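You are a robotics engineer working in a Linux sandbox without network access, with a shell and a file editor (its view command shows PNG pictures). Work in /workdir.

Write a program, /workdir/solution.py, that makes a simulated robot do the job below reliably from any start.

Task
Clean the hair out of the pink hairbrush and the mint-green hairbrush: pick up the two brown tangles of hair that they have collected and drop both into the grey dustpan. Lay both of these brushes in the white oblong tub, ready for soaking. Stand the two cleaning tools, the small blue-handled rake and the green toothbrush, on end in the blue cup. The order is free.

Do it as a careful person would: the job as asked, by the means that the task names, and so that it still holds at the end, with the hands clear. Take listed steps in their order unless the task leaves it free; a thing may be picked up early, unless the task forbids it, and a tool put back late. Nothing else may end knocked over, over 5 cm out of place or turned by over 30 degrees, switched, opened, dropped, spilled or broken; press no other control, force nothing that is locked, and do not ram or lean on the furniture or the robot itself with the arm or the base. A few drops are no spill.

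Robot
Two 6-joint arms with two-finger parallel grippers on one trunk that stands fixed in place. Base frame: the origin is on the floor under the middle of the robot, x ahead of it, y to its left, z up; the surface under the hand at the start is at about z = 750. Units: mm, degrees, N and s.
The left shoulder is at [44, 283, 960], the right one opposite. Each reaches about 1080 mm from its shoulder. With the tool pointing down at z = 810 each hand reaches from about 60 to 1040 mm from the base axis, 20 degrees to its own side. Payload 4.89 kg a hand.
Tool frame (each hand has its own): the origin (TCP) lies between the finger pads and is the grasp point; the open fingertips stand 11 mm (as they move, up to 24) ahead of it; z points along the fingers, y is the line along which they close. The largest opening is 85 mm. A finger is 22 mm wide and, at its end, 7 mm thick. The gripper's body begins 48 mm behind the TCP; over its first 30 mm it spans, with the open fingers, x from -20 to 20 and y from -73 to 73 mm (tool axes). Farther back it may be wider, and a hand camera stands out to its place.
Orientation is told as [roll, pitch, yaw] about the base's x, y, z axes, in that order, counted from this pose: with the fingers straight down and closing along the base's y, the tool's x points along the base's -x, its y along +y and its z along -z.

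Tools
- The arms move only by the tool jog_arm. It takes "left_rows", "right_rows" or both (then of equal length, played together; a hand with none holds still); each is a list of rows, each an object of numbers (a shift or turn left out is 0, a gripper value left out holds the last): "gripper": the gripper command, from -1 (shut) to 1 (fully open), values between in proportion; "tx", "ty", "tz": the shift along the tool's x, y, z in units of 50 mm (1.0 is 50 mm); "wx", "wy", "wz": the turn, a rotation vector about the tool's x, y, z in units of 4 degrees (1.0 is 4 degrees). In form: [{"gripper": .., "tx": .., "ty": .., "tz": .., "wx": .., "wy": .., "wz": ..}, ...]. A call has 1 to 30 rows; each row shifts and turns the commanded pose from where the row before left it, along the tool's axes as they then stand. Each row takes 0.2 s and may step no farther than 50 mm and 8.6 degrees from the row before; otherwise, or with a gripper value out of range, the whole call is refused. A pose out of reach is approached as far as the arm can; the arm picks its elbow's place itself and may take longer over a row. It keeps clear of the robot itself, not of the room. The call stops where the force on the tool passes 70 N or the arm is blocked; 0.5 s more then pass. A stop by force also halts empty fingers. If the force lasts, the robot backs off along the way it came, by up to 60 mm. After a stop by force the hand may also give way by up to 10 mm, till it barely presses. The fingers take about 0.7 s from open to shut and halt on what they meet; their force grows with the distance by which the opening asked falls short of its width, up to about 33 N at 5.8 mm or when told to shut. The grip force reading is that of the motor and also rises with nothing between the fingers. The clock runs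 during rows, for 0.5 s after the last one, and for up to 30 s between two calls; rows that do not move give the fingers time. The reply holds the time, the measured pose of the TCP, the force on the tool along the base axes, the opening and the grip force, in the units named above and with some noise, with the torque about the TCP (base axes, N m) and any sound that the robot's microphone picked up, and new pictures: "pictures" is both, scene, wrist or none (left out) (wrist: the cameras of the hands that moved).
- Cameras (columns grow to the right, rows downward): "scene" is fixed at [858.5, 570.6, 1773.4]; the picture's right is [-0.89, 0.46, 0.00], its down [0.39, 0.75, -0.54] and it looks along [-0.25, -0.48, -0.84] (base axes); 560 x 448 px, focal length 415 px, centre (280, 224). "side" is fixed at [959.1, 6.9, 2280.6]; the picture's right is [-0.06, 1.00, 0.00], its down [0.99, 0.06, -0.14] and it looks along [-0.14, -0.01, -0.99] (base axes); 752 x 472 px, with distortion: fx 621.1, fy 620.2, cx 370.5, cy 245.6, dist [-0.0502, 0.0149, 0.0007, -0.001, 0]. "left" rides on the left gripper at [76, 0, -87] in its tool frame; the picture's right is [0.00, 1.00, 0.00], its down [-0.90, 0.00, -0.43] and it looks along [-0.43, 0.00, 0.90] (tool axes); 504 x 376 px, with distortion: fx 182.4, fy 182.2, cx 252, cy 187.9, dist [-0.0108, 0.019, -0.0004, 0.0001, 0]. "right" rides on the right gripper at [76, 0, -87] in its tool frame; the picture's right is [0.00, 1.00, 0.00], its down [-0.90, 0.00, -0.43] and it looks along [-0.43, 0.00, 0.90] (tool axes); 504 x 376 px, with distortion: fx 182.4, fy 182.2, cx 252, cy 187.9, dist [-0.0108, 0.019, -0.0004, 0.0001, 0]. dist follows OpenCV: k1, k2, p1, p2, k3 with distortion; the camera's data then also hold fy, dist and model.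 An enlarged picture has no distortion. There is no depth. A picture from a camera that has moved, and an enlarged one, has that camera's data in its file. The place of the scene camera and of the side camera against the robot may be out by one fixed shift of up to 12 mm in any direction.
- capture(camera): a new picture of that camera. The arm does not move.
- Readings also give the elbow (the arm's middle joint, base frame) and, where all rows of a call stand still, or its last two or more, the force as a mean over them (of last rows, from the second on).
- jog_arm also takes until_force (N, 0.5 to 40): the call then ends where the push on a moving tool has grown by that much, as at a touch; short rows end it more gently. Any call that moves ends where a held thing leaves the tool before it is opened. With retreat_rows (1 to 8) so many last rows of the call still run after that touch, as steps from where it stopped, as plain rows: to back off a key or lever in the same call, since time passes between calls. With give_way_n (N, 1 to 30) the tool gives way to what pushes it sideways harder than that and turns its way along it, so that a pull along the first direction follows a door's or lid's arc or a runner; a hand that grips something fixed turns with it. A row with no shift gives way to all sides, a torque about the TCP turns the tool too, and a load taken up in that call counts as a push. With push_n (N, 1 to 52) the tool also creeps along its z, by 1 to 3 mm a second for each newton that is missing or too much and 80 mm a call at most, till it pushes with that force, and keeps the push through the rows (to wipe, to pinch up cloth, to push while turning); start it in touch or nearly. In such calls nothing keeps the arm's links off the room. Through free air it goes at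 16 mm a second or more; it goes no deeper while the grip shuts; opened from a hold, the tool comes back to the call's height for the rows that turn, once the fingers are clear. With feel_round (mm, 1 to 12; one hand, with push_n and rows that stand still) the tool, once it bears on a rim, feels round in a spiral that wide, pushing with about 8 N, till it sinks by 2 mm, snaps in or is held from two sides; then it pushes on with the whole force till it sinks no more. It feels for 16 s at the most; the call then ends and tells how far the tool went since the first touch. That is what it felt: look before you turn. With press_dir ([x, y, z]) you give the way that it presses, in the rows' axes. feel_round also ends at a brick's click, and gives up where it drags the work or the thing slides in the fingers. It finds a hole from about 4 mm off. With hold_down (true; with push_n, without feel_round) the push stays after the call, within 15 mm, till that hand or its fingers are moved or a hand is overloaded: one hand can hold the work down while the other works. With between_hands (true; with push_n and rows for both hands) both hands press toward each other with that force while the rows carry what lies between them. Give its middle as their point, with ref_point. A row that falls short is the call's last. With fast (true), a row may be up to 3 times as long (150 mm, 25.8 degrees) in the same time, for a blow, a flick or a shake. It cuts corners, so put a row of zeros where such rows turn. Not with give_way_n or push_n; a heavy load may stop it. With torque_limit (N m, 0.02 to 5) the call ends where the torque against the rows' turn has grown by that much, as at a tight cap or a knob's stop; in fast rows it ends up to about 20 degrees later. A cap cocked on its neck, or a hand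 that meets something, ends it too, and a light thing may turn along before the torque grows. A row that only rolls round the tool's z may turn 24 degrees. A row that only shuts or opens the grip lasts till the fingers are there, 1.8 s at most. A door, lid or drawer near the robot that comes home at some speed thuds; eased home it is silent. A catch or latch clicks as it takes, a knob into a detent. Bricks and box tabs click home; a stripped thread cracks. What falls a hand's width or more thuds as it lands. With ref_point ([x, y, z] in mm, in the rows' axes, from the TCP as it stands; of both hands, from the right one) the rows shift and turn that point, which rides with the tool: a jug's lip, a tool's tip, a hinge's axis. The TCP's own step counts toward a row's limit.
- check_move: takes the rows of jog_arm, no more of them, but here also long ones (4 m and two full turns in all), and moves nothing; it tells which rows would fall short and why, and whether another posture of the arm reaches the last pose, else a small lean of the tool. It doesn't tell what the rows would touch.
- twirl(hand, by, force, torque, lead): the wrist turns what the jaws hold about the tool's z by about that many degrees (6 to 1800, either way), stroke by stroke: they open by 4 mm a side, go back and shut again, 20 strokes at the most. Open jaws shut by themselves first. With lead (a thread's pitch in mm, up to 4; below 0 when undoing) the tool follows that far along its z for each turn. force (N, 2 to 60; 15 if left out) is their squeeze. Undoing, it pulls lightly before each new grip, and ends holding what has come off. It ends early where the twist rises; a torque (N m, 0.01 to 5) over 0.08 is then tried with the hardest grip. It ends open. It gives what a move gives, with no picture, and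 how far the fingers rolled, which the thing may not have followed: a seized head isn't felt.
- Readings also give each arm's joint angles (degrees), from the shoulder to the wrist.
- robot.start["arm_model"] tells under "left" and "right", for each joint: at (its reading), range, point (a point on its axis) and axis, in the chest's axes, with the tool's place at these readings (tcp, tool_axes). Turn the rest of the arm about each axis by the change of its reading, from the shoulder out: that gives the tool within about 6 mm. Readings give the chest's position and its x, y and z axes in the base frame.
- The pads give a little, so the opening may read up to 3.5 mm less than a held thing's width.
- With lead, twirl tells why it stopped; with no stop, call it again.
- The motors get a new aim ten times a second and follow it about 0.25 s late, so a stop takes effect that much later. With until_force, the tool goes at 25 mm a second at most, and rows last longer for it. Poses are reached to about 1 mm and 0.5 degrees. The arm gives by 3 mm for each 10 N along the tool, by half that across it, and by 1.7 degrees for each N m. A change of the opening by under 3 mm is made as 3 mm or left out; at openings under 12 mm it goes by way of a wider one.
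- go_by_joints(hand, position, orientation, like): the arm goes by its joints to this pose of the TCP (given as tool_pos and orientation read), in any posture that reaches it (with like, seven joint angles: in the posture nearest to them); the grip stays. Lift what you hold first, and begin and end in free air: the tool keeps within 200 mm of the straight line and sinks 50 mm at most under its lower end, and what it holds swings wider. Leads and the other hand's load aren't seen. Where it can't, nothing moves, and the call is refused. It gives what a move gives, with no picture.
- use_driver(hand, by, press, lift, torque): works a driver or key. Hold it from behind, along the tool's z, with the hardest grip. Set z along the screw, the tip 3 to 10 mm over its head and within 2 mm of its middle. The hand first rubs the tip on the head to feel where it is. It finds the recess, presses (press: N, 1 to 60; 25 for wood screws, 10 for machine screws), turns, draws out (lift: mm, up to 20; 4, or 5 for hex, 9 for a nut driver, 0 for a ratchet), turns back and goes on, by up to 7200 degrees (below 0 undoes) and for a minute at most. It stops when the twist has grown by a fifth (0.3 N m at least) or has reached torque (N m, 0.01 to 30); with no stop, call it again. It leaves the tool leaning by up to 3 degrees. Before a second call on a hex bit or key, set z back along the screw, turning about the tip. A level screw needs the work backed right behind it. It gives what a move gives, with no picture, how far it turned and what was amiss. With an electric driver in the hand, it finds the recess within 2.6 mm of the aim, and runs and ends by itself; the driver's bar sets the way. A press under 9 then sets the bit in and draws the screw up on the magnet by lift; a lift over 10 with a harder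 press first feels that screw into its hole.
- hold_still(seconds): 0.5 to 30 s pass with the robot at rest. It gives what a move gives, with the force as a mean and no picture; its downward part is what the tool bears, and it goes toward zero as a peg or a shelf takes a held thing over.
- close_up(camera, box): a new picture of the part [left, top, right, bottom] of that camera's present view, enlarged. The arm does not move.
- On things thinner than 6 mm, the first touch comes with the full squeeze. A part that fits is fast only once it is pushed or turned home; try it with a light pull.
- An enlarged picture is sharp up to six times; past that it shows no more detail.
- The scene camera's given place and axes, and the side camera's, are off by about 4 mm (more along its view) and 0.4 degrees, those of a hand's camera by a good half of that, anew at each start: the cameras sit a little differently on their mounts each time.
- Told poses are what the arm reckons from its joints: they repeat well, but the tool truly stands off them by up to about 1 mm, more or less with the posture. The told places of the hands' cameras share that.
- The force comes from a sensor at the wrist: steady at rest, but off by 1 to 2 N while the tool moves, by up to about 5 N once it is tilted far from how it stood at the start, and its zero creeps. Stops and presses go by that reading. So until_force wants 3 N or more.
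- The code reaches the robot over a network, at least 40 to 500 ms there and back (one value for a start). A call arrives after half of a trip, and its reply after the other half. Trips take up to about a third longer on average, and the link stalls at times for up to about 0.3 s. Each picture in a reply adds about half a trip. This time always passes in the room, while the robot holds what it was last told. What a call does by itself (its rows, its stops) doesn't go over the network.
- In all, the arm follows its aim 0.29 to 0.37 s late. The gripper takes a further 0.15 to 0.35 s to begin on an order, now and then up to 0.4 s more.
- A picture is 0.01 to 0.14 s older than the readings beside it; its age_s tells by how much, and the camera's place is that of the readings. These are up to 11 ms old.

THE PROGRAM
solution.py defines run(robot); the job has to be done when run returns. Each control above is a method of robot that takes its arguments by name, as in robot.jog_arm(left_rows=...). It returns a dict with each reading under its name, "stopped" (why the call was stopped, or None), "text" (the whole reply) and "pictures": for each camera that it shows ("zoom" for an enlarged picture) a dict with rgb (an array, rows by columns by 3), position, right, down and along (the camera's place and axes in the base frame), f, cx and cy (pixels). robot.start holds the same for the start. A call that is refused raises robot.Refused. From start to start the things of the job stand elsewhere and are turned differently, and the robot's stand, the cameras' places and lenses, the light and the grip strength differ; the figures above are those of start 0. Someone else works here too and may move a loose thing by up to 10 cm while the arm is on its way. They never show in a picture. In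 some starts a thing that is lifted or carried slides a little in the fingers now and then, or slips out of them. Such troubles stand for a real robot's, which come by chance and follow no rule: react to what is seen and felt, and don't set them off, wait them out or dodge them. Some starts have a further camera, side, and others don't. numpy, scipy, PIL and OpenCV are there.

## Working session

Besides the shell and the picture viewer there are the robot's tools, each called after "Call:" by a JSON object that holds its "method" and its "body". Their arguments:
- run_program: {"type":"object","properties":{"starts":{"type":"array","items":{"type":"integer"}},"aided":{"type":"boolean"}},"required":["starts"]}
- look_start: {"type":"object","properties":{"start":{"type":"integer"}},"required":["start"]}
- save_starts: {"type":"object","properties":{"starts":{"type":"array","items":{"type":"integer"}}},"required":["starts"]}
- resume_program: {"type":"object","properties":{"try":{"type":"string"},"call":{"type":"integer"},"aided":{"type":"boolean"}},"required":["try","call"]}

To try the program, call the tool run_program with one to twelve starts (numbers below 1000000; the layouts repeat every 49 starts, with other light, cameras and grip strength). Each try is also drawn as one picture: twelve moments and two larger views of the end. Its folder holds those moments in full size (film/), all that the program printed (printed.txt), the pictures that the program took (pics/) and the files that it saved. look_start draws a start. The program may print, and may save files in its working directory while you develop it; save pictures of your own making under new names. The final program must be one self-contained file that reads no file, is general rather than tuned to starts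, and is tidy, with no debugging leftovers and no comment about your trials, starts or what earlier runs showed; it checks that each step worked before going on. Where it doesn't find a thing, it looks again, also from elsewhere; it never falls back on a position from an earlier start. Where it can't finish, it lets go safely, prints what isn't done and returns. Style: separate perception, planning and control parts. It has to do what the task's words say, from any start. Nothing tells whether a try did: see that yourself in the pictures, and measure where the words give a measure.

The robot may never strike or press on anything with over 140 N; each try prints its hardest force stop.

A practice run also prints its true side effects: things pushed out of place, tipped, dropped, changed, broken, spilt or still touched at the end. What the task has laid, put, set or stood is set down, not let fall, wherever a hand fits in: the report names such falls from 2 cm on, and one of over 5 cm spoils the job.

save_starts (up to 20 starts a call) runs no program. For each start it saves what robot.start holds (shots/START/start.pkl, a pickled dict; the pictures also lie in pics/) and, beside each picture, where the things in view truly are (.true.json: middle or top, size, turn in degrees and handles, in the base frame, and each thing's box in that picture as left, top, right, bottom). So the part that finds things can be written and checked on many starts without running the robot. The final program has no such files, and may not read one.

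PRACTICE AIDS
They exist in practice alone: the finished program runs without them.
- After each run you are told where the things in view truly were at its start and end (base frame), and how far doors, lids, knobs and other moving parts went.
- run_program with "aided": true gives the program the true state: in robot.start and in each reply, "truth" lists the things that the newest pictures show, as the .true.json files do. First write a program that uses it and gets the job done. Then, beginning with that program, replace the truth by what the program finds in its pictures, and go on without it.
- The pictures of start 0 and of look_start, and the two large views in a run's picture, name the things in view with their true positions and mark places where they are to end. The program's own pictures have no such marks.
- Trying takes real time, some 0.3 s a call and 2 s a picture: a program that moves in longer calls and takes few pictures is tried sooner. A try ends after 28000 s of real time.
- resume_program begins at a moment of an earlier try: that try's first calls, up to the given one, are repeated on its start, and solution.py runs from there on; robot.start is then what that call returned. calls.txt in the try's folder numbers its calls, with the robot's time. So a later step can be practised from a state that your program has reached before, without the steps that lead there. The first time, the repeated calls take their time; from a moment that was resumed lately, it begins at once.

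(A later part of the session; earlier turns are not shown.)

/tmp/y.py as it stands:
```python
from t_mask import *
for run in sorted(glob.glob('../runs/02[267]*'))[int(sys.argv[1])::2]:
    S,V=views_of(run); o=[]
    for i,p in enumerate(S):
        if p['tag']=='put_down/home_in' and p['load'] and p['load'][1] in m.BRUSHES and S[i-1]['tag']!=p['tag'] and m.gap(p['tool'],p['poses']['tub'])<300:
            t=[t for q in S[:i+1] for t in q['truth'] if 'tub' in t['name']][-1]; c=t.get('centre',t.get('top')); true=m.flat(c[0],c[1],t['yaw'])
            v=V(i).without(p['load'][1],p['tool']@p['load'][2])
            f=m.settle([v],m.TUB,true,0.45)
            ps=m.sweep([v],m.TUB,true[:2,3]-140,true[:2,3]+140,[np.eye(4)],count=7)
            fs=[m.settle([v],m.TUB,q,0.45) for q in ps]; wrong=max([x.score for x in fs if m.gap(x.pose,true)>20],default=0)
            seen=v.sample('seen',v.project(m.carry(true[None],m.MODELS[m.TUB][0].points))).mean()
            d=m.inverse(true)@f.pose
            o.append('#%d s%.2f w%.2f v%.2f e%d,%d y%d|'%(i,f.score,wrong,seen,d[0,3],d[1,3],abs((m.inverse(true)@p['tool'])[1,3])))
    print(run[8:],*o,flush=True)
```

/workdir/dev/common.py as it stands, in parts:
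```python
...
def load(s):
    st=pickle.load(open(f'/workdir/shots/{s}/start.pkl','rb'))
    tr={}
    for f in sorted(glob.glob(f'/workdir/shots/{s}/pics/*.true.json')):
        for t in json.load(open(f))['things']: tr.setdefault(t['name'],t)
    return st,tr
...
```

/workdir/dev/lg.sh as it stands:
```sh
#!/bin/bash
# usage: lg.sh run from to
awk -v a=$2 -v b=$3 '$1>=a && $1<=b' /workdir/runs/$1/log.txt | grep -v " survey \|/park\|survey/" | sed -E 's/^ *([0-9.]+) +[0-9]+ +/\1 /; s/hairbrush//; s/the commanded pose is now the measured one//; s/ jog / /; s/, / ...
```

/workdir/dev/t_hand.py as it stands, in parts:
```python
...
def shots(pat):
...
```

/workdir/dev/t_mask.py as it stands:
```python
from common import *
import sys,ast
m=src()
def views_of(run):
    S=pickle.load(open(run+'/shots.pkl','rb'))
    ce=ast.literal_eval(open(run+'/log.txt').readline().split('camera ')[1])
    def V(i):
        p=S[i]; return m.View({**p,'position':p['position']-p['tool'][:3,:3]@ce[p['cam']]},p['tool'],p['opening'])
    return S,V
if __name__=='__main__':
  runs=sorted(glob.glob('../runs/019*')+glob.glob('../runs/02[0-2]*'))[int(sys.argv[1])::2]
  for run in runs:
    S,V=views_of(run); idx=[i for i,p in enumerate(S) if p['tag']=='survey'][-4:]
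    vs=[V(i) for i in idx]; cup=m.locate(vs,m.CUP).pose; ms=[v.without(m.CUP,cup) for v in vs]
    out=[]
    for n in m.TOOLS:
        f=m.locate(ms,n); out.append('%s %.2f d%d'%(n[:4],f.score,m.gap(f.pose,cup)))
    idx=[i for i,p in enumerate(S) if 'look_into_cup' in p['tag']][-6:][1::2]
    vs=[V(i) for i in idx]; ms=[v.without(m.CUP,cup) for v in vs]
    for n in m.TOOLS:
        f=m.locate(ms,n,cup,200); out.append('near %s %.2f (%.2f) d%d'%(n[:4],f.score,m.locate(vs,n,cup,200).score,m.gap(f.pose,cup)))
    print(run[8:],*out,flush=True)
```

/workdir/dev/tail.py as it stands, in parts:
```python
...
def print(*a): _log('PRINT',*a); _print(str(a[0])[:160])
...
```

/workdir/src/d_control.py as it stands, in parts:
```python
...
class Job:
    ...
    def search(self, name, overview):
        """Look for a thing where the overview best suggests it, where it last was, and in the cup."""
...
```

Call:
{"method": "run_program", "body": {"starts": [263,312,317,370,365,371,349,356,362,369,344,346], "aided": true}}

```text
start 263: the program ran to its end; ended at 393 s after 199 calls; force stops 0; side effects: none; picture: runs/028_start263/film.png
truly, at the start (base frame, mm): round hair tangle middle [793.0, -269.0, 781.0]; dustpan middle [614.0, -253.0, 782.0], turned 92.0 degrees; long hair tangle middle [838.0, 66.0, 794.0]; pink hairbrush middle [859.0, -334.0, 764.0], turned 135.0 degrees; soaking tub top [937.0, 230.0, 753.0], turned -177.0 degrees; mint hairbrush middle [868.0, 55.0, 764.0], turned 170.0 degrees; brush-cleaning rake middle [596.0, 334.0, 757.0], turned -44.0 degrees; plastic cup middle [1118.0, -319.0, 800.0], turned 80.0 degrees; old toothbrush middle [500.0, 156.0, 758.0], turned -89.0 degrees; soaking tub middle [937.0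, 230.0, 787.0], turned -177.0 degrees
truly, at the end (base frame, mm): round hair tangle middle [663.0, -200.0, 760.0]; dustpan middle [614.0, -253.0, 782.0], turned 92.0 degrees; long hair tangle middle [561.0, -215.0, 759.0]; pink hairbrush middle [937.0, 266.0, 768.0], turned 3.0 degrees; soaking tub top [937.0, 230.0, 753.0], turned -177.0 degrees; mint hairbrush middle [937.0, 195.0, 768.0], turned -174.0 degrees; brush-cleaning rake middle [1131.0, -319.0, 812.0], turned -179.0 degrees; plastic cup middle [1118.0, -319.0, 800.0], turned 80.0 degrees; old toothbrush middle [1129.0, -337.0, 840.0], turned -32.0 degrees
truly, parts that move: top right table drawer slides from 0 (shut) to 344 (open) mm: 0 at the start, 0 to 0 on the way, 0 at the end; centre table drawer slides from 0 (shut) to 344 (open) mm: 0 at the start, 0 to 0 on the way, 0 at the end; middle right table drawer slides from 0 (shut) to 344 (open) mm: 0 at the start, 0 to 0 on the way, 0 at the end
The job is done.

start 312: the program ran to its end; ended at 363 s after 185 calls; force stops 0; side effects: none; picture: runs/028_start312/film.png
truly, at the start (base frame, mm): round hair tangle middle [793.0, -269.0, 781.0]; dustpan middle [614.0, -253.0, 782.0], turned 92.0 degrees; long hair tangle middle [839.0, 66.0, 794.0]; pink hairbrush middle [859.0, -334.0, 764.0], turned 135.0 degrees; soaking tub top [937.0, 230.0, 753.0], turned -177.0 degrees; mint hairbrush middle [868.0, 55.0, 764.0], turned 170.0 degrees; brush-cleaning rake middle [596.0, 334.0, 757.0], turned -44.0 degrees; plastic cup middle [1118.0, -319.0, 800.0], turned 80.0 degrees; old toothbrush middle [500.0, 156.0, 758.0], turned -89.0 degrees
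truly, at the end (base frame, mm): round hair tangle middle [668.0, -188.0, 760.0]; dustpan middle [614.0, -253.0, 782.0], turned 92.0 degrees; long hair tangle middle [572.0, -226.0, 759.0]; pink hairbrush middle [943.0, 265.0, 768.0], turned 3.0 degrees; soaking tub top [937.0, 230.0, 753.0], turned -177.0 degrees; mint hairbrush middle [940.0, 196.0, 768.0], turned -177.0 degrees; brush-cleaning rake middle [1130.0, -320.0, 812.0], turned 180.0 degrees; plastic cup middle [1118.0, -319.0, 800.0], turned 80.0 degrees; old toothbrush middle [1126.0, -322.0, 845.0], turned -7.0 degrees
truly, parts that move: top right table drawer slides from 0 (shut) to 344 (open) mm: 0 at the start, 0 to 0 on the way, 0 at the end; centre table drawer slides from 0 (shut) to 344 (open) mm: 0 at the start, 0 to 0 on the way, 0 at the end
The job is done.

start 317: the program ran to its end; ended at 447 s after 198 calls; force stops 0; side effects: none; picture: runs/028_start317/film.png
truly, at the start (base frame, mm): round hair tangle middle [755.0, -82.0, 781.0]; dustpan middle [562.0, -24.0, 782.0], turned 97.0 degrees; long hair tangle middle [906.0, 150.0, 794.0]; pink hairbrush middle [846.0, -95.0, 764.0], turned 171.0 degrees; soaking tub top [711.0, 431.0, 753.0], turned 149.0 degrees; mint hairbrush middle [937.0, 140.0, 764.0], turned 173.0 degrees; brush-cleaning rake middle [443.0, 360.0, 757.0], turned -89.0 degrees; plastic cup middle [1044.0, -78.0, 800.0], turned 89.0 degrees; old toothbrush middle [517.0, 317.0, 758.0], turned 97.0 degrees; soaking tub middle [711.0, 431.0, 787.0], turned 149.0 degrees
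truly, at the end (base frame, mm): round hair tangle middle [512.0, 16.0, 759.0]; dustpan middle [562.0, -24.0, 782.0], turned 97.0 degrees; long hair tangle middle [588.0, 23.0, 759.0]; pink hairbrush middle [734.0, 463.0, 768.0], turned -29.0 degrees; soaking tub top [711.0, 431.0, 753.0], turned 149.0 degrees; mint hairbrush middle [689.0, 402.0, 768.0], turned 151.0 degrees; brush-cleaning rake middle [1054.0, -77.0, 812.0], turned -170.0 degrees; plastic cup middle [1044.0, -78.0, 800.0], turned 89.0 degrees; old toothbrush middle [1052.0, -78.0, 844.0], turned 12.0 degrees
truly, parts that move: top right table drawer slides from 0 (shut) to 344 (open) mm: 0 at the start, 0 to 0 on the way, 0 at the end; middle right table drawer slides from 0 (shut) to 344 (open) mm: 0 at the start, 0 to 0 on the way, 0 at the end; centre table drawer slides from 0 (shut) to 344 (open) mm: 0 at the start, 0 to 0 on the way, 0 at the end; top left table drawer slides from 0 (shut) to 344 (open) mm: 0 at the start, 0 to 0 on the way, 0 at the end
The job is done.

start 370: the program ran to its end; ended at 587 s after 267 calls; force stops 0; side effects: none; picture: runs/028_start370/film.png
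truly, at the start (base frame, mm): round hair tangle middle [950.0, -90.0, 781.0]; dustpan middle [476.0, -39.0, 782.0], turned 88.0 degrees; long hair tangle middle [911.0, 127.0, 794.0]; pink hairbrush middle [930.0, -180.0, 764.0], turned 76.0 degrees; soaking tub top [907.0, 388.0, 753.0], turned 70.0 degrees; mint hairbrush middle [885.0, 110.0, 764.0], turned 44.0 degrees; brush-cleaning rake middle [509.0, 201.0, 757.0], turned -30.0 degrees; plastic cup middle [763.0, -118.0, 800.0], turned -61.0 degrees; old toothbrush middle [595.0, 327.0, 758.0], turned -176.0 degrees
truly, at the end (base frame, mm): round hair tangle middle [421.0, 8.0, 763.0]; dustpan middle [476.0, -39.0, 782.0], turned 88.0 degrees; long hair tangle middle [538.0, -4.0, 759.0]; pink hairbrush middle [879.0, 399.0, 768.0], turned -109.0 degrees; soaking tub top [907.0, 388.0, 753.0], turned 70.0 degrees; mint hairbrush middle [943.0, 375.0, 768.0], turned 70.0 degrees; brush-cleaning rake middle [775.0, -123.0, 812.0], turned 152.0 degrees; plastic cup middle [763.0, -118.0, 800.0], turned -61.0 degrees; old toothbrush middle [780.0, -107.0, 841.0], turned 4.0 degrees
truly, parts that move: top right table drawer slides from 0 (shut) to 344 (open) mm: 0 at the start, 0 to 0 on the way, 0 at the end; centre table drawer slides from 0 (shut) to 344 (open) mm: 0 at the start, 0 to 0 on the way, 0 at the end
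hair tangle: it is no longer where it was
hair tangle: there is no way to pinch it
hair tangle: there is no way to pinch it
The job is done.

start 365: the program ran to its end; ended at 389 s after 169 calls; force stops 0; side effects: none; picture: runs/028_start365/film.png
truly, at the start (base frame, mm): round hair tangle middle [649.0, -319.0, 781.0]; dustpan middle [445.0, -210.0, 782.0], turned 90.0 degrees; long hair tangle middle [911.0, -48.0, 794.0]; pink hairbrush middle [637.0, -227.0, 764.0], turned -83.0 degrees; soaking tub top [655.0, 364.0, 753.0], turned -97.0 degrees; mint hairbrush middle [923.0, -17.0, 764.0], turned -101.0 degrees; brush-cleaning rake middle [426.0, 200.0, 757.0], turned 13.0 degrees; plastic cup middle [893.0, -338.0, 800.0], turned 107.0 degrees; old toothbrush middle [349.0, 320.0, 758.0], turned 41.0 degrees; soaking tub middle [655.0, 364.0, 787.0], turned -97.0 degrees
truly, at the end (base frame, mm): round hair tangle middle [403.0, -164.0, 759.0]; dustpan middle [445.0, -210.0, 782.0], turned 90.0 degrees; long hair tangle middle [480.0, -162.0, 759.0]; pink hairbrush middle [623.0, 371.0, 768.0], turned 84.0 degrees; soaking tub top [655.0, 364.0, 753.0], turned -97.0 degrees; mint hairbrush middle [696.0, 356.0, 768.0], turned -94.0 degrees; brush-cleaning rake middle [907.0, -339.0, 813.0], turned 180.0 degrees; plastic cup middle [893.0, -338.0, 800.0], turned 107.0 degrees; old toothbrush middle [903.0, -339.0, 846.0], turned 2.0 degrees
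truly, parts that move: top right table drawer slides from 0 (shut) to 344 (open) mm: 0 at the start, 0 to 0 on the way, 0 at the end; middle right table drawer slides from 0 (shut) to 344 (open) mm: 0 at the start, 0 to 0 on the way, 0 at the end; centre table drawer slides from 0 (shut) to 344 (open) mm: 0 at the start, 0 to 0 on the way, 0 at the end; top left table drawer slides from 0 (shut) to 344 (open) mm: 0 at the start, 0 to 0 on the way, 0 at the end
The job is done.

start 371: the program ran to its end; ended at 367 s after 171 calls; force stops 0; side effects: none; picture: runs/028_start371/film.png
truly, at the start (base frame, mm): round hair tangle middle [829.0, -234.0, 781.0]; dustpan middle [430.0, -62.0, 782.0], turned -90.0 degrees; long hair tangle middle [887.0, 20.0, 794.0]; pink hairbrush middle [888.0, -305.0, 764.0], turned 129.0 degrees; soaking tub top [579.0, 349.0, 753.0], turned 16.0 degrees; mint hairbrush middle [899.0, -10.0, 764.0], turned 123.0 degrees; brush-cleaning rake middle [333.0, 287.0, 757.0], turned -52.0 degrees; plastic cup middle [571.0, -331.0, 800.0], turned -98.0 degrees; old toothbrush middle [330.0, 145.0, 758.0], turned 0.0 degrees; soaking tub middle [579.0, 349.0, 787.0], turned 16.0 degrees
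truly, at the end (base frame, mm): round hair tangle middle [486.0, -114.0, 759.0]; dustpan middle [430.0, -62.0, 782.0], turned -90.0 degrees; long hair tangle middle [387.0, -91.0, 759.0]; pink hairbrush middle [590.0, 317.0, 768.0], turned -163.0 degrees; soaking tub top [579.0, 349.0, 753.0], turned 16.0 degrees; mint hairbrush middle [568.0, 384.0, 768.0], turned 17.0 degrees; brush-cleaning rake middle [580.0, -342.0, 813.0], turned 131.0 degrees; plastic cup middle [571.0, -331.0, 800.0], turned -98.0 degrees; old toothbrush middle [575.0, -341.0, 847.0], turned -44.0 degrees
The job is done.

start 349: the program ran to its end; ended at 417 s after 179 calls; force stops 0; side effects: none; picture: runs/028_start349/film.png
truly, at the start (base frame, mm): round hair tangle middle [777.0, -176.0, 781.0]; dustpan middle [529.0, -1.0, 782.0], turned 82.0 degrees; long hair tangle middle [977.0, 203.0, 794.0]; pink hairbrush middle [848.0, -117.0, 764.0], turned -141.0 degrees; soaking tub top [704.0, 422.0, 753.0], turned -1.0 degrees; mint hairbrush middle [981.0, 235.0, 764.0], turned -87.0 degrees; brush-cleaning rake middle [610.0, 273.0, 757.0], turned 17.0 degrees; plastic cup middle [876.0, -262.0, 800.0], turned -171.0 degrees; old toothbrush middle [472.0, 358.0, 758.0], turned -161.0 degrees; soaking tub middle [704.0, 422.0, 787.0], turned -1.0 degrees
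truly, at the end (base frame, mm): round hair tangle middle [582.0, 38.0, 759.0]; dustpan middle [529.0, -1.0, 782.0], turned 82.0 degrees; long hair tangle middle [477.0, 48.0, 759.0]; pink hairbrush middle [705.0, 455.0, 768.0], turned -3.0 degrees; soaking tub top [704.0, 422.0, 753.0], turned -1.0 degrees; mint hairbrush middle [706.0, 385.0, 768.0], turned -2.0 degrees; brush-cleaning rake middle [890.0, -263.0, 812.0], turned -178.0 degrees; plastic cup middle [876.0, -262.0, 800.0], turned -171.0 degrees; old toothbrush middle [886.0, -261.0, 846.0], turned 3.0 degrees
truly, parts that move: top right table drawer slides from 0 (shut) to 344 (open) mm: 0 at the start, 0 to 0 on the way, 0 at the end; middle right table drawer slides from 0 (shut) to 344 (open) mm: 0 at the start, 0 to 0 on the way, 0 at the end; centre table drawer slides from 0 (shut) to 344 (open) mm: 0 at the start, 0 to 0 on the way, 0 at the end
The job is done.

start 356: the program ran to its end; ended at 394 s after 198 calls; force stops 0; side effects: none; picture: runs/028_start356/film.png
truly, at the start (base frame, mm): round hair tangle middle [794.0, -132.0, 781.0]; dustpan middle [575.0, -130.0, 782.0], turned -75.0 degrees; long hair tangle middle [966.0, 21.0, 794.0]; pink hairbrush middle [886.0, -138.0, 764.0], turned 175.0 degrees; soaking tub top [927.0, 347.0, 753.0], turned 65.0 degrees; mint hairbrush middle [998.0, 24.0, 764.0], turned -166.0 degrees; brush-cleaning rake middle [509.0, 291.0, 757.0], turned 134.0 degrees; plastic cup middle [946.0, -240.0, 800.0], turned 177.0 degrees; old toothbrush middle [667.0, 165.0, 758.0], turned 22.0 degrees
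truly, at the end (base frame, mm): round hair tangle middle [544.0, -173.0, 759.0]; dustpan middle [575.0, -130.0, 782.0], turned -75.0 degrees; long hair tangle middle [614.0, -145.0, 759.0]; pink hairbrush middle [905.0, 358.0, 768.0], turned -114.0 degrees; soaking tub top [927.0, 347.0, 753.0], turned 65.0 degrees; mint hairbrush middle [959.0, 335.0, 768.0], turned -116.0 degrees; brush-cleaning rake middle [956.0, -241.0, 811.0], turned 176.0 degrees; plastic cup middle [946.0, -240.0, 800.0], turned 177.0 degrees; old toothbrush middle [954.0, -239.0, 844.0], turned 6.0 degrees
truly, parts that move: top right table drawer slides from 0 (shut) to 344 (open) mm: 0 at the start, 0 to 0 on the way, 0 at the end; centre table drawer slides from 0 (shut) to 344 (open) mm: 0 at the start, 0 to 0 on the way, 0 at the end
The job is done.

start 362: the program ran to its end; ended at 348 s after 168 calls; force stops 0; side effects: none; picture: runs/028_start362/film.png
truly, at the start (base frame, mm): round hair tangle middle [808.0, -234.0, 781.0]; dustpan middle [543.0, -104.0, 782.0], turned 101.0 degrees; long hair tangle middle [857.0, 87.0, 794.0]; pink hairbrush middle [899.0, -248.0, 764.0], turned 170.0 degrees; soaking tub top [938.0, 405.0, 753.0], turned 46.0 degrees; mint hairbrush middle [885.0, 72.0, 764.0], turned 162.0 degrees; brush-cleaning rake middle [558.0, 410.0, 757.0], turned 101.0 degrees; plastic cup middle [1071.0, -243.0, 800.0], turned 85.0 degrees; old toothbrush middle [480.0, 195.0, 758.0], turned 0.0 degrees
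truly, at the end (base frame, mm): round hair tangle middle [506.0, -79.0, 759.0]; dustpan middle [543.0, -104.0, 782.0], turned 101.0 degrees; long hair tangle middle [567.0, -58.0, 759.0]; pink hairbrush middle [924.0, 429.0, 768.0], turned 46.0 degrees; soaking tub top [938.0, 405.0, 753.0], turned 46.0 degrees; mint hairbrush middle [965.0, 380.0, 768.0], turned -132.0 degrees; brush-cleaning rake middle [1083.0, -244.0, 812.0], turned -180.0 degrees; plastic cup middle [1071.0, -243.0, 800.0], turned 85.0 degrees; old toothbrush middle [1080.0, -246.0, 845.0], turned -4.0 degrees
truly, parts that move: top right table drawer slides from 0 (shut) to 344 (open) mm: 0 at the start, 0 to 0 on the way, 0 at the end
The job is done.

start 369: the program ran to its end; ended at 408 s after 202 calls; force stops 0; side effects: none; picture: runs/028_start369/film.png
truly, at the start (base frame, mm): round hair tangle middle [977.0, -126.0, 781.0]; dustpan middle [608.0, 27.0, 782.0], turned 1.0 degrees; long hair tangle middle [931.0, 63.0, 794.0]; pink hairbrush middle [1059.0, -168.0, 764.0], turned 152.0 degrees; soaking tub top [880.0, 350.0, 753.0], turned 81.0 degrees; mint hairbrush middle [959.0, 74.0, 764.0], turned -147.0 degrees; brush-cleaning rake middle [680.0, 236.0, 757.0], turned 40.0 degrees; plastic cup middle [674.0, -203.0, 800.0], turned 77.0 degrees; old toothbrush middle [515.0, 470.0, 758.0], turned -144.0 degrees; soaking tub middle [880.0, 350.0, 787.0], turned 81.0 degrees
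truly, at the end (base frame, mm): round hair tangle middle [664.0, -22.0, 759.0]; dustpan middle [608.0, 27.0, 782.0], turned 1.0 degrees; long hair tangle middle [645.0, 77.0, 759.0]; pink hairbrush middle [854.0, 355.0, 768.0], turned 81.0 degrees; soaking tub top [880.0, 350.0, 753.0], turned 81.0 degrees; mint hairbrush middle [921.0, 345.0, 768.0], turned 79.0 degrees; brush-cleaning rake middle [684.0, -211.0, 812.0], turned 138.0 degrees; plastic cup middle [674.0, -203.0, 800.0], turned 77.0 degrees; old toothbrush middle [682.0, -208.0, 845.0], turned -37.0 degrees
truly, parts that move: top right table drawer slides from 0 (shut) to 344 (open) mm: 0 at the start, 0 to 0 on the way, 0 at the end; centre table drawer slides from 0 (shut) to 344 (open) mm: 0 at the start, 0 to 0 on the way, 0 at the end; middle right table drawer slides from 0 (shut) to 344 (open) mm: 0 at the start, 0 to 0 on the way, 0 at the end
The job is done.

start 344: the program ran to its end; ended at 439 s after 205 calls; force stops 0; side effects: none; picture: runs/028_start344/film.png
truly, at the start (base frame, mm): round hair tangle middle [1080.0, -340.0, 781.0]; dustpan middle [580.0, -62.0, 782.0], turned -90.0 degrees; long hair tangle middle [893.0, 7.0, 794.0]; pink hairbrush middle [1037.0, -258.0, 764.0], turned -63.0 degrees; soaking tub top [840.0, 380.0, 753.0], turned 54.0 degrees; mint hairbrush middle [864.0, -3.0, 764.0], turned 30.0 degrees; brush-cleaning rake middle [533.0, 399.0, 757.0], turned -149.0 degrees; plastic cup middle [885.0, -268.0, 800.0], turned 180.0 degrees; old toothbrush middle [476.0, 181.0, 758.0], turned -2.0 degrees; soaking tub middle [840.0, 380.0, 787.0], turned 54.0 degrees
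truly, at the end (base frame, mm): round hair tangle middle [534.0, -106.0, 761.0]; dustpan middle [580.0, -62.0, 782.0], turned -90.0 degrees; long hair tangle middle [637.0, -104.0, 759.0]; pink hairbrush middle [815.0, 398.0, 768.0], turned 53.0 degrees; soaking tub top [840.0, 380.0, 753.0], turned 54.0 degrees; mint hairbrush middle [872.0, 360.0, 768.0], turned 55.0 degrees; brush-cleaning rake middle [894.0, -276.0, 812.0], turned 139.0 degrees; plastic cup middle [885.0, -268.0, 800.0], turned -180.0 degrees; old toothbrush middle [905.0, -262.0, 841.0], turned -15.0 degrees
truly, parts that move: top right table drawer slides from 0 (shut) to 344 (open) mm: 0 at the start, 0 to 0 on the way, 0 at the end; middle right table drawer slides from 0 (shut) to 344 (open) mm: 0 at the start, 0 to 0 on the way, 0 at the end; centre table drawer slides from 0 (shut) to 344 (open) mm: 0 at the start, 0 to 0 on the way, 0 at the end
The job is done.

start 346: the program ran to its end; ended at 455 s after 229 calls; force stops 0; side effects: none; picture: runs/028_start346/film.png
truly, at the start (base frame, mm): round hair tangle middle [1070.0, -189.0, 781.0]; dustpan middle [580.0, -62.0, 782.0], turned -90.0 degrees; long hair tangle middle [1054.0, 152.0, 794.0]; pink hairbrush middle [1077.0, -97.0, 764.0], turned -96.0 degrees; soaking tub top [725.0, 326.0, 753.0], turned 177.0 degrees; mint hairbrush middle [1025.0, 139.0, 764.0], turned 35.0 degrees; brush-cleaning rake middle [489.0, 354.0, 757.0], turned -161.0 degrees; plastic cup middle [742.0, -324.0, 800.0], turned 175.0 degrees; old toothbrush middle [475.0, 135.0, 758.0], turned 1.0 degrees; soaking tub middle [725.0, 326.0, 787.0], turned 177.0 degrees
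truly, at the end (base frame, mm): round hair tangle middle [542.0, -114.0, 761.0]; dustpan middle [580.0, -62.0, 782.0], turned -90.0 degrees; long hair tangle middle [643.0, -105.0, 759.0]; pink hairbrush middle [725.0, 292.0, 768.0], turned -4.0 degrees; soaking tub top [725.0, 326.0, 753.0], turned 177.0 degrees; mint hairbrush middle [728.0, 364.0, 768.0], turned -3.0 degrees; brush-cleaning rake middle [751.0, -333.0, 812.0], turned 138.0 degrees; plastic cup middle [742.0, -324.0, 800.0], turned 175.0 degrees; old toothbrush middle [749.0, -329.0, 845.0], turned -44.0 degrees
truly, parts that move: centre table drawer slides from 0 (shut) to 344 (open) mm: 0 at the start, 0 to 0 on the way, 0 at the end; top right table drawer slides from 0 (shut) to 344 (open) mm: 0 at the start, 0 to 0 on the way, 0 at the end; top left table drawer slides from 0 (shut) to 344 (open) mm: 0 at the start, 0 to 0 on the way, 0 at the end
hair tangle: the pink hairbrush didn't come along
The job is done.
```

```bash
cd /workdir/dev; sed -i 's/02\[267\]/028/' /tmp/y.py; export PYTHONPATH=.:$PYTHONPATH; (python /tmp/y.py 0 > /tmp/o0 & python /tmp/y.py 1 > /tmp/o1; wait); sort /tmp/o0 /tmp/o1; grep "PRINT\|TRUTH\|tangles\|MOVED" ../runs/028_start370/log.txt | cut -c1-190 | head -40
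```

```text
028_start263 #22 s0.93 w0.79 v0.60 e-1,0 y104| #34 s1.09 w0.45 v0.72 e0,0 y102|
028_start312 #22 s0.92 w0.88 v0.62 e-6,0 y103| #32 s1.03 w0.45 v0.65 e0,0 y103|
028_start317 #27 s0.97 w0.85 v0.62 e0,1 y103| #32 s1.12 w0.66 v0.71 e0,0 y101|
028_start344 #25 s1.06 w0.53 v0.63 e1,-1 y108| #35 s1.17 w0.59 v0.64 e1,0 y103|
028_start346 #36 s1.12 w0.41 v0.66 e-1,-2 y108| #49 s0.90 w0.60 v0.71 e-1,0 y104|
028_start349 #25 s1.02 w0.87 v0.67 e1,-1 y103| #30 s1.17 w0.77 v0.71 e0,0 y100|
028_start356 #24 s1.19 w0.64 v0.72 e2,0 y103| #29 s0.91 w0.61 v0.70 e1,0 y116|
028_start362 #22 s1.07 w0.86 v0.67 e4,-1 y109| #32 s0.94 w0.49 v0.69 e0,-2 y113|
028_start365 #22 s1.02 w0.72 v0.70 e1,0 y92| #27 s1.01 w0.60 v0.63 e-1,0 y101|
028_start369 #25 s1.18 w0.67 v0.65 e0,0 y92| #35 s0.96 w0.48 v0.68 e1,-2 y115|
028_start370 #47 s1.19 w0.63 v0.63 e0,-1 y108| #68 s1.03 w0.61 v0.72 e2,-1 y112|
028_start371 #22 s1.06 w0.67 v0.72 e0,1 y101| #27 s1.02 w0.84 v0.68 e2,-2 y114|
  10.4   41       tangles [([908, 128, 794], 'mint hairbrush'), ([948, -92, 780], 'pink hairbrush')] true [[950, -90, 781], [911, 127, 794]]
  42.1  121       TRUTH round hair tangle ([908.0, -7.0, 755.0], None, None)
  42.1  121       TRUTH pink hairbrush ([882.0, -131.0, 764.0], 76.0, 0)
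  58.9  182 PRINT hair tangle: it is no longer where it was
  75.1  239       tangles [([908, -7, 756], None), ([908, 128, 794], 'mint hairbrush')] true [[908, -7, 755], [911, 127, 794]]
  75.1  269 #37 jog r 11 survey/search_tangles/park [399.5, -640.0, 1170.4] [0, 0, 0] w 85.3 F [0.0, 1.3, 0.8] 
  90.7  277 #38 jog l 13 survey/search_tangles [904.7, 128.2, 963.3] [0, -20, -19] w 85.3 F [-0.2, 0.0, 0.3] 
  94.3  279 #39 capture left survey/search_tangles shot 14
  94.3  282 #40 close_up left survey/search_tangles shot 15
  94.3  287 #41 jog l 2 survey/search_tangles [920.4, 208.8, 950.6] [0, -10, -19] w 85.3 F [0.1, -0.2, -0.1] 
  96.8  290 #42 capture left survey/search_tangles shot 16
  96.8  293 #43 close_up left survey/search_tangles shot 17
  96.8  300 #44 jog l 4 survey/search_tangles [868.8, 57.5, 950.0] [0, -10, -19] w 85.3 F [-0.1, 0.1, -0.2] 
  99.9  304 #45 capture left survey/search_tangles shot 18
  99.9  308 #46 close_up left survey/search_tangles shot 19
  99.9  308       tangles [([908, 127, 794], 'mint hairbrush'), ([910, -8, 756], None)] true [[908, -7, 755], [911, 127, 794]]
  99.9  319 #47 jog l 17 survey/search_tangles/park [398.2, 638.1, 1170.3] [0, 0, 0] w 85.3 F [0.0, -0.1, -0.9] 
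 105.5  332 #48 jog r 19 survey/search_tangles [904.7, -9.2, 960.1] [0, -20, 26] w 85.3 F [0.1, -0.3, 0.4] 
 110.6  335 #49 capture right survey/search_tangles shot 20
 110.6  338 #50 close_up right survey/search_tangles shot 21
 110.6  344 #51 jog r 3 survey/search_tangles [829.7, 42.6, 944.5] [0, -20, 26] w 85.3 F [0.0, 0.0, -0.2] 
 113.4  346 #52 capture right survey/search_tangles shot 22
 113.4  350 #53 close_up right survey/search_tangles shot 23
 113.4  355 #54 jog r 4 survey/search_tangles [898.1, -100.3, 944.7] [0, -20, 26] w 85.3 F [-0.4, -0.5, -0.2] 
 116.3  358 #55 capture right survey/search_tangles shot 24
 116.3  361 #56 close_up right survey/search_tangles shot 25
 116.3  361       tangles [([907, -7, 756], None), ([910, 126, 794], 'mint hairbrush')] true [[908, -7, 755], [911, 127, 794]]
 144.2  462       TRUTH long hair tangle ([907.0, 128.0, 888.0], None, None)
 154.9  514       TRUTH long hair tangle ([528.0, -1.0, 917.0], None, None)
 158.1  539       TRUTH long hair tangle ([528.0, -1.0, 845.0], None, None)
 168.4  595       TRUTH long hair tangle ([538.0, -4.0, 759.0], None, None)
 168.4  595       tangles [([537, -5, 760], 'dustpan')] true [[908, -7, 755], [538, -4, 759]]
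 178.3  620 PRINT hair tangle: there is no way to pinch it
 191.9  669       tangles [([538, -6, 760], 'dustpan'), ([911, -8, 756], None)] true [[908, -7, 755], [538, -4, 759]]
 191.9  698 #92 jog l 12 survey/search_tangles/park [399.2, 639.7, 1169.0] [0, 0, 0] w 85.3 F [-0.1, -0.4, -0.2] 
 204.3  708 #93 jog r 13 survey/search_tangles [907.9, -7.7, 962.0] [0, -20, 26] w 85.3 F [0.4, -0.5, 0.1] 
 207.9  710 #94 capture right survey/search_tangles shot 39
 207.9  714 #95 close_up right survey/search_tangles shot 40
 207.9  716 #96 jog r 3 survey/search_tangles [832.0, 41.4, 944.7] [0, -21, 26] w 85.3 F [0.1, -0.4, 0.1] 
 210.7  719 #97 capture right survey/search_tangles shot 41
```

```bash
cd /workdir/dev; grep -B22 "PRINT hair" ../runs/028_start346/log.txt | cut -c1-170
```

```text
  87.1  362 #40 capture left drop_in_dustpan/home_in shot 13
  87.1  362       TRUTH long hair tangle ([626.0, -105.0, 855.0], None, None)
  87.1  403 #41 jog l 15 drop_in_dustpan/feel [627.4, -105.5, 797.9] [0, 0, -30] w 0.7 F [-0.1, -0.4, 0.7] 
  91.9  414 #42 jog l 1 drop_in_dustpan [627.5, -105.5, 798.0] [0, 0, -30] w 54.1 F [0.3, -0.1, 0.3] 
  93.4  427 #43 jog l 10 drop_in_dustpan/withdraw [627.4, -105.3, 937.1] [0, 0, -30] w 54.1 F [-0.1, -0.6, -0.4] 
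  96.1  431 #44 capture left drop_in_dustpan shot 14
  96.1  431       TRUTH long hair tangle ([643.0, -105.0, 759.0], None, None)
  96.1  431       tangles [([643, -107, 760], 'dustpan')] true [[1070, -189, 781], [643, -105, 759]]
  96.1  445 #45 jog l 18 draw_nearer/press_on/home_in/park [397.6, 638.4, 1171.3] [0, 0, 0] w 84.9 F [0.1, -0.3, 0.3] 
 100.8  460 #46 jog r 19 draw_nearer/press_on/home_in [1032.0, -165.0, 903.3] [0, -35, 18] w 85.1 F [0.5, -0.8, -0.1] 
 106.2  465 #47 capture right draw_nearer/press_on/home_in shot 15
 106.2  466       locate pink hairbrush [1076.  -94.  750.] -96 score 0.80 err -2.9 -1.0 -0.1
 106.2  474 #48 jog r 5 draw_nearer/press_on/home_in/hover [1065.7, -153.3, 823.6] [0, -35, 18] w 0.0 F [0.7, -0.7, -0.5] 
 109.7  476 #49 capture right draw_nearer/press_on/home_in shot 16
 109.7  484 #50 jog r 5 draw_nearer/press_on/feel [1065.4, -155.2, 805.0] [0, -35, 18] w 0.0 F [0.2, -0.5, 0.7] stopped in row 5 (right hand): the force on the tool chang
 112.5  492 #51 jog r 3 draw_nearer/press_on [1065.0, -155.2, 804.5] [0, -35, 18] w 0.0 F [0.2, -0.6, 6.0] 
 113.8  506 #52 jog r 17 draw_nearer/press_on [936.7, -155.9, 776.1] [0, -36, 18] w 0.0 F [3.0, -0.7, 4.7] 
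 117.9  514 #53 jog r 9 draw_nearer/withdraw [902.8, -165.4, 897.2] [0, -35, 18] w 0.0 F [0.8, -0.6, -0.7] 
 120.4  518 #54 jog r 1 draw_nearer [902.8, -165.3, 897.2] [0, -35, 18] w 84.9 F [0.5, -0.7, -0.6] 
 122.3  520 #55 capture right draw_nearer shot 17
 122.3  520       TRUTH round hair tangle ([1016.0, -200.0, 755.0], None, None)
 122.3  521       locate pink hairbrush [1071.  -95.  750.] -98 score 0.58 err -2.4 -5.1 -0.6
 122.3  521 PRINT hair tangle: the pink hairbrush didn't come along
```

```bash
cd /workdir/dev; grep -B3 -A3 "TRUTH soaking" ../runs/026_start269/log.txt | cut -c1-170; python - <<'E'
import glob,re,collections
c=collections.Counter()
for f in sorted(glob.glob('/workdir/runs/0*/log.txt')):
    L=open(f).read().split('\n')
    for i,l in enumerate(L):
        if 'MOVED' in l: c[l.split('MOVED')[1]]+=1; print(f.split('/')[3],l.split('MOVED')[1], 'TRUE' if any('TRUTH' in x and l.split('MOVED ')[1] in x for x in L[i-4:i]) else '')
        if re.search('TRUTH (soaking|dustpan|plastic)',l): print('   ',f.split('/')[3],l[:110], [x for x in L[:i] if '#' in x][-1][12:70])
E
```

```text
  35.6   71 #15 jog l 3 press_on [853.4, 52.4, 784.4] [-50, 0, 31] w 0.0 F [1.3, -1.5, 0.1] 
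  37.0   81 #16 jog r 20 pinch/home_in [949.5, -5.4, 901.3] [12, -20, 6] w 85.0 F [1.2, 0.0, -1.0] 
  42.0   85 #17 capture right pinch/home_in shot 6
  42.0   85       TRUTH soaking tub ([686.0, 402.0, 787.0], 167.0, None)
  42.0   89 #18 jog r 4 pinch/home_in/hover [967.8, 10.4, 847.1] [12, -20, 6] w 54.2 F [0.6, -0.1, -0.9] 
  44.6   91 #19 capture right pinch/home_in shot 7
  44.6   97 #20 jog r 9 pinch/feel [966.1, 19.1, 808.6] [12, -20, 6] w 54.2 F [1.2, 0.6, 0.0] 
--
  60.3  166 #26 jog r 10 drop_in_dustpan/home_in [519.5, -119.1, 938.9] [0, 0, 15] w 1.2 F [0.1, 0.7, 0.4] 
  64.0  168 #27 capture right drop_in_dustpan/home_in shot 9
  64.0  168       TRUTH long hair tangle ([520.0, -118.0, 923.0], None, None)
  64.0  168       TRUTH soaking tub ([673.0, 404.0, 787.0], 167.0, None)
  64.0  168       TRUTH mint hairbrush ([938.0, 35.0, 764.0], -8.0, 0)
  64.0  169       locate dustpan [ 476. -162.  750.] 91 score 1.01 err -0.5 1.4 -0.4
  64.0  178 #28 jog r 4 drop_in_dustpan/home_in/hover [520.3, -115.9, 867.4] [0, 0, 15] w 1.2 F [0.1, 0.7, 0.5] 
    012_start1  182.1  487       TRUTH soaking tub ([837.0, 384.0, 787.0], 53.0, None) #92 close_up left survey shot 34
013_start0  mint hairbrush TRUE
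013_start0  mint hairbrush TRUE
013_start0  pink hairbrush TRUE
013_start1  mint hairbrush TRUE
013_start1  mint hairbrush TRUE
013_start1  cup 
013_start1  cup 
013_start20  toothbrush TRUE
013_start20  cup 
013_start4  mint hairbrush TRUE
013_start4  dustpan 
016_start1  mint hairbrush 
016_start1  mint hairbrush 
    016_start13  494.7 1269       TRUTH plastic cup ([954.0, -246.0, 800.0], 177.0, 0) #250 capture right put_down/home_in shot 104
016_start23  mint hairbrush 
016_start23  mint hairbrush 
016_start3  mint hairbrush 
016_start3  mint hairbrush 
016_start4  toothbrush TRUE
019_start15  pink hairbrush 
019_start15  pink hairbrush 
019_start15  toothbrush TRUE
019_start23  mint hairbrush 
019_start23  mint hairbrush 
020_start53  toothbrush TRUE
020_start56  toothbrush TRUE
    020_start61  229.9  589       TRUTH plastic cup ([580.0, -297.0, 800.0], -162.0, 0) #106 capture left put_down/leave_in_cup shot 36
021_start56  toothbrush TRUE
021_start69  toothbrush TRUE
021_start70  toothbrush TRUE
021_start71  toothbrush TRUE
021_start75  toothbrush TRUE
    021_start76  299.6  717       TRUTH plastic cup ([701.0, -155.0, 800.0], -60.0, 0) #137 capture right pick_up/home_in shot 56
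021_start83  mint hairbrush 
021_start83  mint hairbrush 
021_start83  mint hairbrush 
021_start83  mint hairbrush 
021_start83  mint hairbrush 
021_start83  mint hairbrush 
021_start83  toothbrush TRUE
022_start113  pink hairbrush 
022_start113  pink hairbrush 
023_start147  toothbrush TRUE
    023_start149  296.3  952       TRUTH dustpan ([416.0, -335.0, 782.0], 2.0, 0) #139 capture right put_down/home_in shot 49
    023_start152   79.0  298       TRUTH plastic cup ([684.0, -376.0, 800.0], -8.0, 0) #35 capture right press_on/home_in shot 12
    023_start167  264.6  892       TRUTH dustpan ([684.0, 368.0, 914.0], 105.0, 22) #120 capture left put_down/home_in shot 46
    023_start167  267.8  908       TRUTH dustpan ([676.0, 350.0, 1024.0], 102.0, 22) #122 capture left put_down/home_in shot 47
    023_start167  274.7  934       TRUTH dustpan ([805.0, 446.0, 819.0], 105.0, 18) #125 close_up left survey shot 48
    023_start167  601.7 1648       TRUTH dustpan ([811.0, 441.0, 818.0], 104.0, 18) #318 capture left pinch/home_in shot 161
    023_start167  774.6 1983       TRUTH dustpan ([814.0, 439.0, 818.0], 103.0, 18) #407 capture left pinch/home_in shot 213
    023_start167  837.5 2157       TRUTH dustpan ([817.0, 436.0, 818.0], 102.0, 18) #444 close_up left survey shot 232
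    024_start163  260.6  729       TRUTH soaking tub ([572.0, 126.0, 787.0], 73.0, None) #95 capture right put_down/home_in shot 34
    024_start164  552.0 1351       TRUTH soaking tub ([768.0, 152.0, 787.0], 83.0, None) #226 capture left put_down/home_in shot 83
024_start165  mint hairbrush 
024_start165  mint hairbrush 
024_start165  toothbrush 
024_start165  toothbrush 
024_start170  mint hairbrush 
    024_start170  509.6 1297       TRUTH plastic cup ([1040.0, -74.0, 800.0], 83.0, 0) #231 capture right put_down/home_in shot 85
025_start165  mint hairbrush 
025_start165  mint hairbrush 
025_start166  rake TRUE
    025_start166  462.1  986       TRUTH plastic cup ([1075.0, -240.0, 800.0], 86.0, 0) #177 capture right draw_nearer shot 64
025_start196  toothbrush TRUE
025_start204  pink hairbrush 
025_start204  pink hairbrush 
025_start211  pink hairbrush 
025_start211  pink hairbrush 
025_start219  mint hairbrush 
025_start219  mint hairbrush 
025_start219  rake 
    025_start219  789.2 1768       TRUTH plastic cup ([1043.0, -71.0, 800.0], 91.0, 0) #344 capture right put_down/home_in shot 149
025_start230  mint hairbrush 
025_start230  mint hairbrush 
025_start230  mint hairbrush 
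025_start230  toothbrush TRUE
026_start254  toothbrush TRUE
    026_start269   42.0   85       TRUTH soaking tub ([686.0, 402.0, 787.0], 167.0, None) #17 capture right pinch/home_in shot 6
    026_start269   64.0  168       TRUTH soaking tub ([673.0, 404.0, 787.0], 167.0, None) #27 capture right drop_in_dustpan/home_in shot 9
027_start257  toothbrush TRUE
027_start302  pink hairbrush 
027_start302  pink hairbrush 
027_start309  pink hairbrush 
027_start309  pink hairbrush 
027_start325  tub 
028_start317  mint hairbrush 
028_start317  mint hairbrush 
028_start344  toothbrush TRUE
028_start356  toothbrush TRUE
```

```bash
cd /workdir/dev; grep "locate tub" ../runs/026_start269/log.txt | head -2; ./lg.sh 026_start269 12 66 170; python - <<'E'
import pickle
S=pickle.load(open('/workdir/runs/026_start269/shots.pkl','rb'))
for i,p in enumerate(S[:12]): print(i,p['tag'],[t for t in p['truth'] if 'tub' in t['name']])
E
ls ../runs/026_start269/film
```

```text
   9.7   21       locate tub [681. 406. 750.] 168 score 1.06 err -1.2 -1.4 0.5
 154.4  435       locate tub [683. 403. 750.] 167 score 0.93 err -9.7 -1.0 -0.3
27.1 #10 l 9 press_on [820.3 106.6 868.5] [-50 0 32] w 85.0 F [1.7 -2.2 1.0] 
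29.9 #11 capture left press_on shot 4
29.9 locate mint  [938.  29. 750.] -9 score 0.70 err -1.4 -3.2 -1.9
29.9 #12 l 5 press_on/hover [844.2 66.3 796.1] [-50 0 31] w 0.0 F [0.3 -2.8 1.3] 
32.7 #13 capture left press_on shot 5
32.7 #14 l 5 press_on/feel [852.7 54.1 787.0] [-50 0 31] w 0.0 F [0.7 -1.6 0.4] 
35.6 #15 l 3 press_on [853.4 52.4 784.4] [-50 0 31] w 0.0 F [1.3 -1.5 0.1] 
37.0 #16 r 20 pinch [949.5 -5.4 901.3] [12 -20 6] w 85.0 F [1.2 0.0 -1.0] 
42.0 #17 capture right pinch shot 6
42.0 TRUTH soaking tub ([686.0 402.0 787.0] 167.0 None)
42.0 #18 r 4 pinch/hover [967.8 10.4 847.1] [12 -20 6] w 54.2 F [0.6 -0.1 -0.9] 
44.6 #19 capture right pinch shot 7
44.6 #20 r 9 pinch/feel [966.1 19.1 808.6] [12 -20 6] w 54.2 F [1.2 0.6 0.0] 
47.8 #21 r 1 pinch [966.5 19.3 806.5] [12 -20 6] w 1.2 F [-0.6 0.9 -0.2] 
50.6 #22 r 7 pinch/withdraw [956.8 1.9 901.2] [12 -20 6] w 1.2 F [0.5 0.5 -0.4] 
53.0 #23 capture right pinch shot 8
53.0 TRUTH long hair tangle ([961.0 6.0 887.0] None None)
53.0 #24 l 8 stop_holding [819.4 108.7 855.1] [-49 1 31] w 0.0 F [1.3 -2.4 0.0] 
60.3 #26 r 10 drop_in_dustpan [519.5 -119.1 938.9] [0 0 15] w 1.2 F [0.1 0.7 0.4] 
64.0 #27 capture right drop_in_dustpan shot 9
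64.0 TRUTH long hair tangle ([520.0 -118.0 923.0] None None)
64.0 TRUTH soaking tub ([673.0 404.0 787.0] 167.0 None)
64.0 TRUTH mint  ([938.0 35.0 764.0] -8.0 0)
64.0 locate dustpan [ 476. -162.  750.] 91 score 1.01 err -0.5 1.4 -0.4
64.0 #28 r 4 drop_in_dustpan/hover [520.3 -115.9 867.4] [0 0 15] w 1.2 F [0.1 0.7 0.5] 
0 survey [{'name': 'soaking tub', 'top': [680.0, 405.0, 753.0], 'size': [250.0, 130.0], 'yaw': 167.0}, {'name': 'soaking tub', 'centre': [680.0, 405.0, 787.0], 'size': [270.0, 150.0, 75.0], 'yaw': 167.0, 'tilt': 0, 'foot_top_z': [750.0, 825.0]}]
1 survey [{'name': 'soaking tub', 'top': [680.0, 405.0, 753.0], 'size': [250.0, 130.0], 'yaw': 167.0}, {'name': 'soaking tub', 'centre': [680.0, 405.0, 787.0], 'size': [270.0, 150.0, 75.0], 'yaw': 167.0, 'tilt': 0, 'foot_top_z': [750.0, 825.0]}]
2 survey [{'name': 'soaking tub', 'top': [680.0, 405.0, 753.0], 'size': [250.0, 130.0], 'yaw': 167.0}]
3 survey [{'name': 'soaking tub', 'top': [680.0, 405.0, 753.0], 'size': [250.0, 130.0], 'yaw': 167.0}]
4 press_on/home_in [{'name': 'soaking tub', 'top': [680.0, 405.0, 753.0], 'size': [250.0, 130.0], 'yaw': 167.0}, {'name': 'soaking tub', 'centre': [680.0, 405.0, 787.0], 'size': [270.0, 150.0, 75.0], 'yaw': 167.0, 'tilt': 0, 'foot_top_z': [750.0, 825.0]}]
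5 press_on/home_in [{'name': 'soaking tub', 'top': [680.0, 405.0, 753.0], 'size': [250.0, 130.0], 'yaw': 167.0}, {'name': 'soaking tub', 'centre': [680.0, 405.0, 787.0], 'size': [270.0, 150.0, 75.0], 'yaw': 167.0, 'tilt': 0, 'foot_top_z': [750.0, 825.0]}]
6 pinch/home_in [{'name': 'soaking tub', 'top': [686.0, 402.0, 753.0], 'size': [250.0, 130.0], 'yaw': 167.0}, {'name': 'soaking tub', 'centre': [686.0, 402.0, 787.0], 'size': [270.0, 150.0, 75.0], 'yaw': 167.0, 'tilt': 0, 'foot_top_z': [750.0, 825.0]}]
7 pinch/home_in [{'name': 'soaking tub', 'top': [686.0, 402.0, 754.0], 'size': [250.0, 130.0], 'yaw': 167.0}, {'name': 'soaking tub', 'centre': [686.0, 402.0, 788.0], 'size': [270.0, 150.0, 75.0], 'yaw': 167.0, 'tilt': 0, 'foot_top_z': [750.0, 826.0]}]
8 pinch [{'name': 'soaking tub', 'top': [686.0, 401.0, 754.0], 'size': [250.0, 130.0], 'yaw': 167.0}, {'name': 'soaking tub', 'centre': [685.0, 401.0, 788.0], 'size': [270.0, 150.0, 75.0], 'yaw': 167.0, 'tilt': 1, 'foot_top_z': [750.0, 827.0]}]
9 drop_in_dustpan/home_in [{'name': 'soaking tub', 'top': [673.0, 404.0, 753.0], 'size': [250.0, 130.0], 'yaw': 167.0}]
10 drop_in_dustpan/home_in [{'name': 'soaking tub', 'top': [673.0, 404.0, 753.0], 'size': [250.0, 130.0], 'yaw': 167.0}]
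11 drop_in_dustpan [{'name': 'soaking tub', 'top': [673.0, 404.0, 753.0], 'size': [250.0, 130.0], 'yaw': 167.0}]
00_0s.png
01_33s.png
02_53s.png
03_72s.png
04_93s.png
05_111s.png
06_137s.png
07_164s.png
08_202s.png
09_238s.png
10_280s.png
11_331s.png
```

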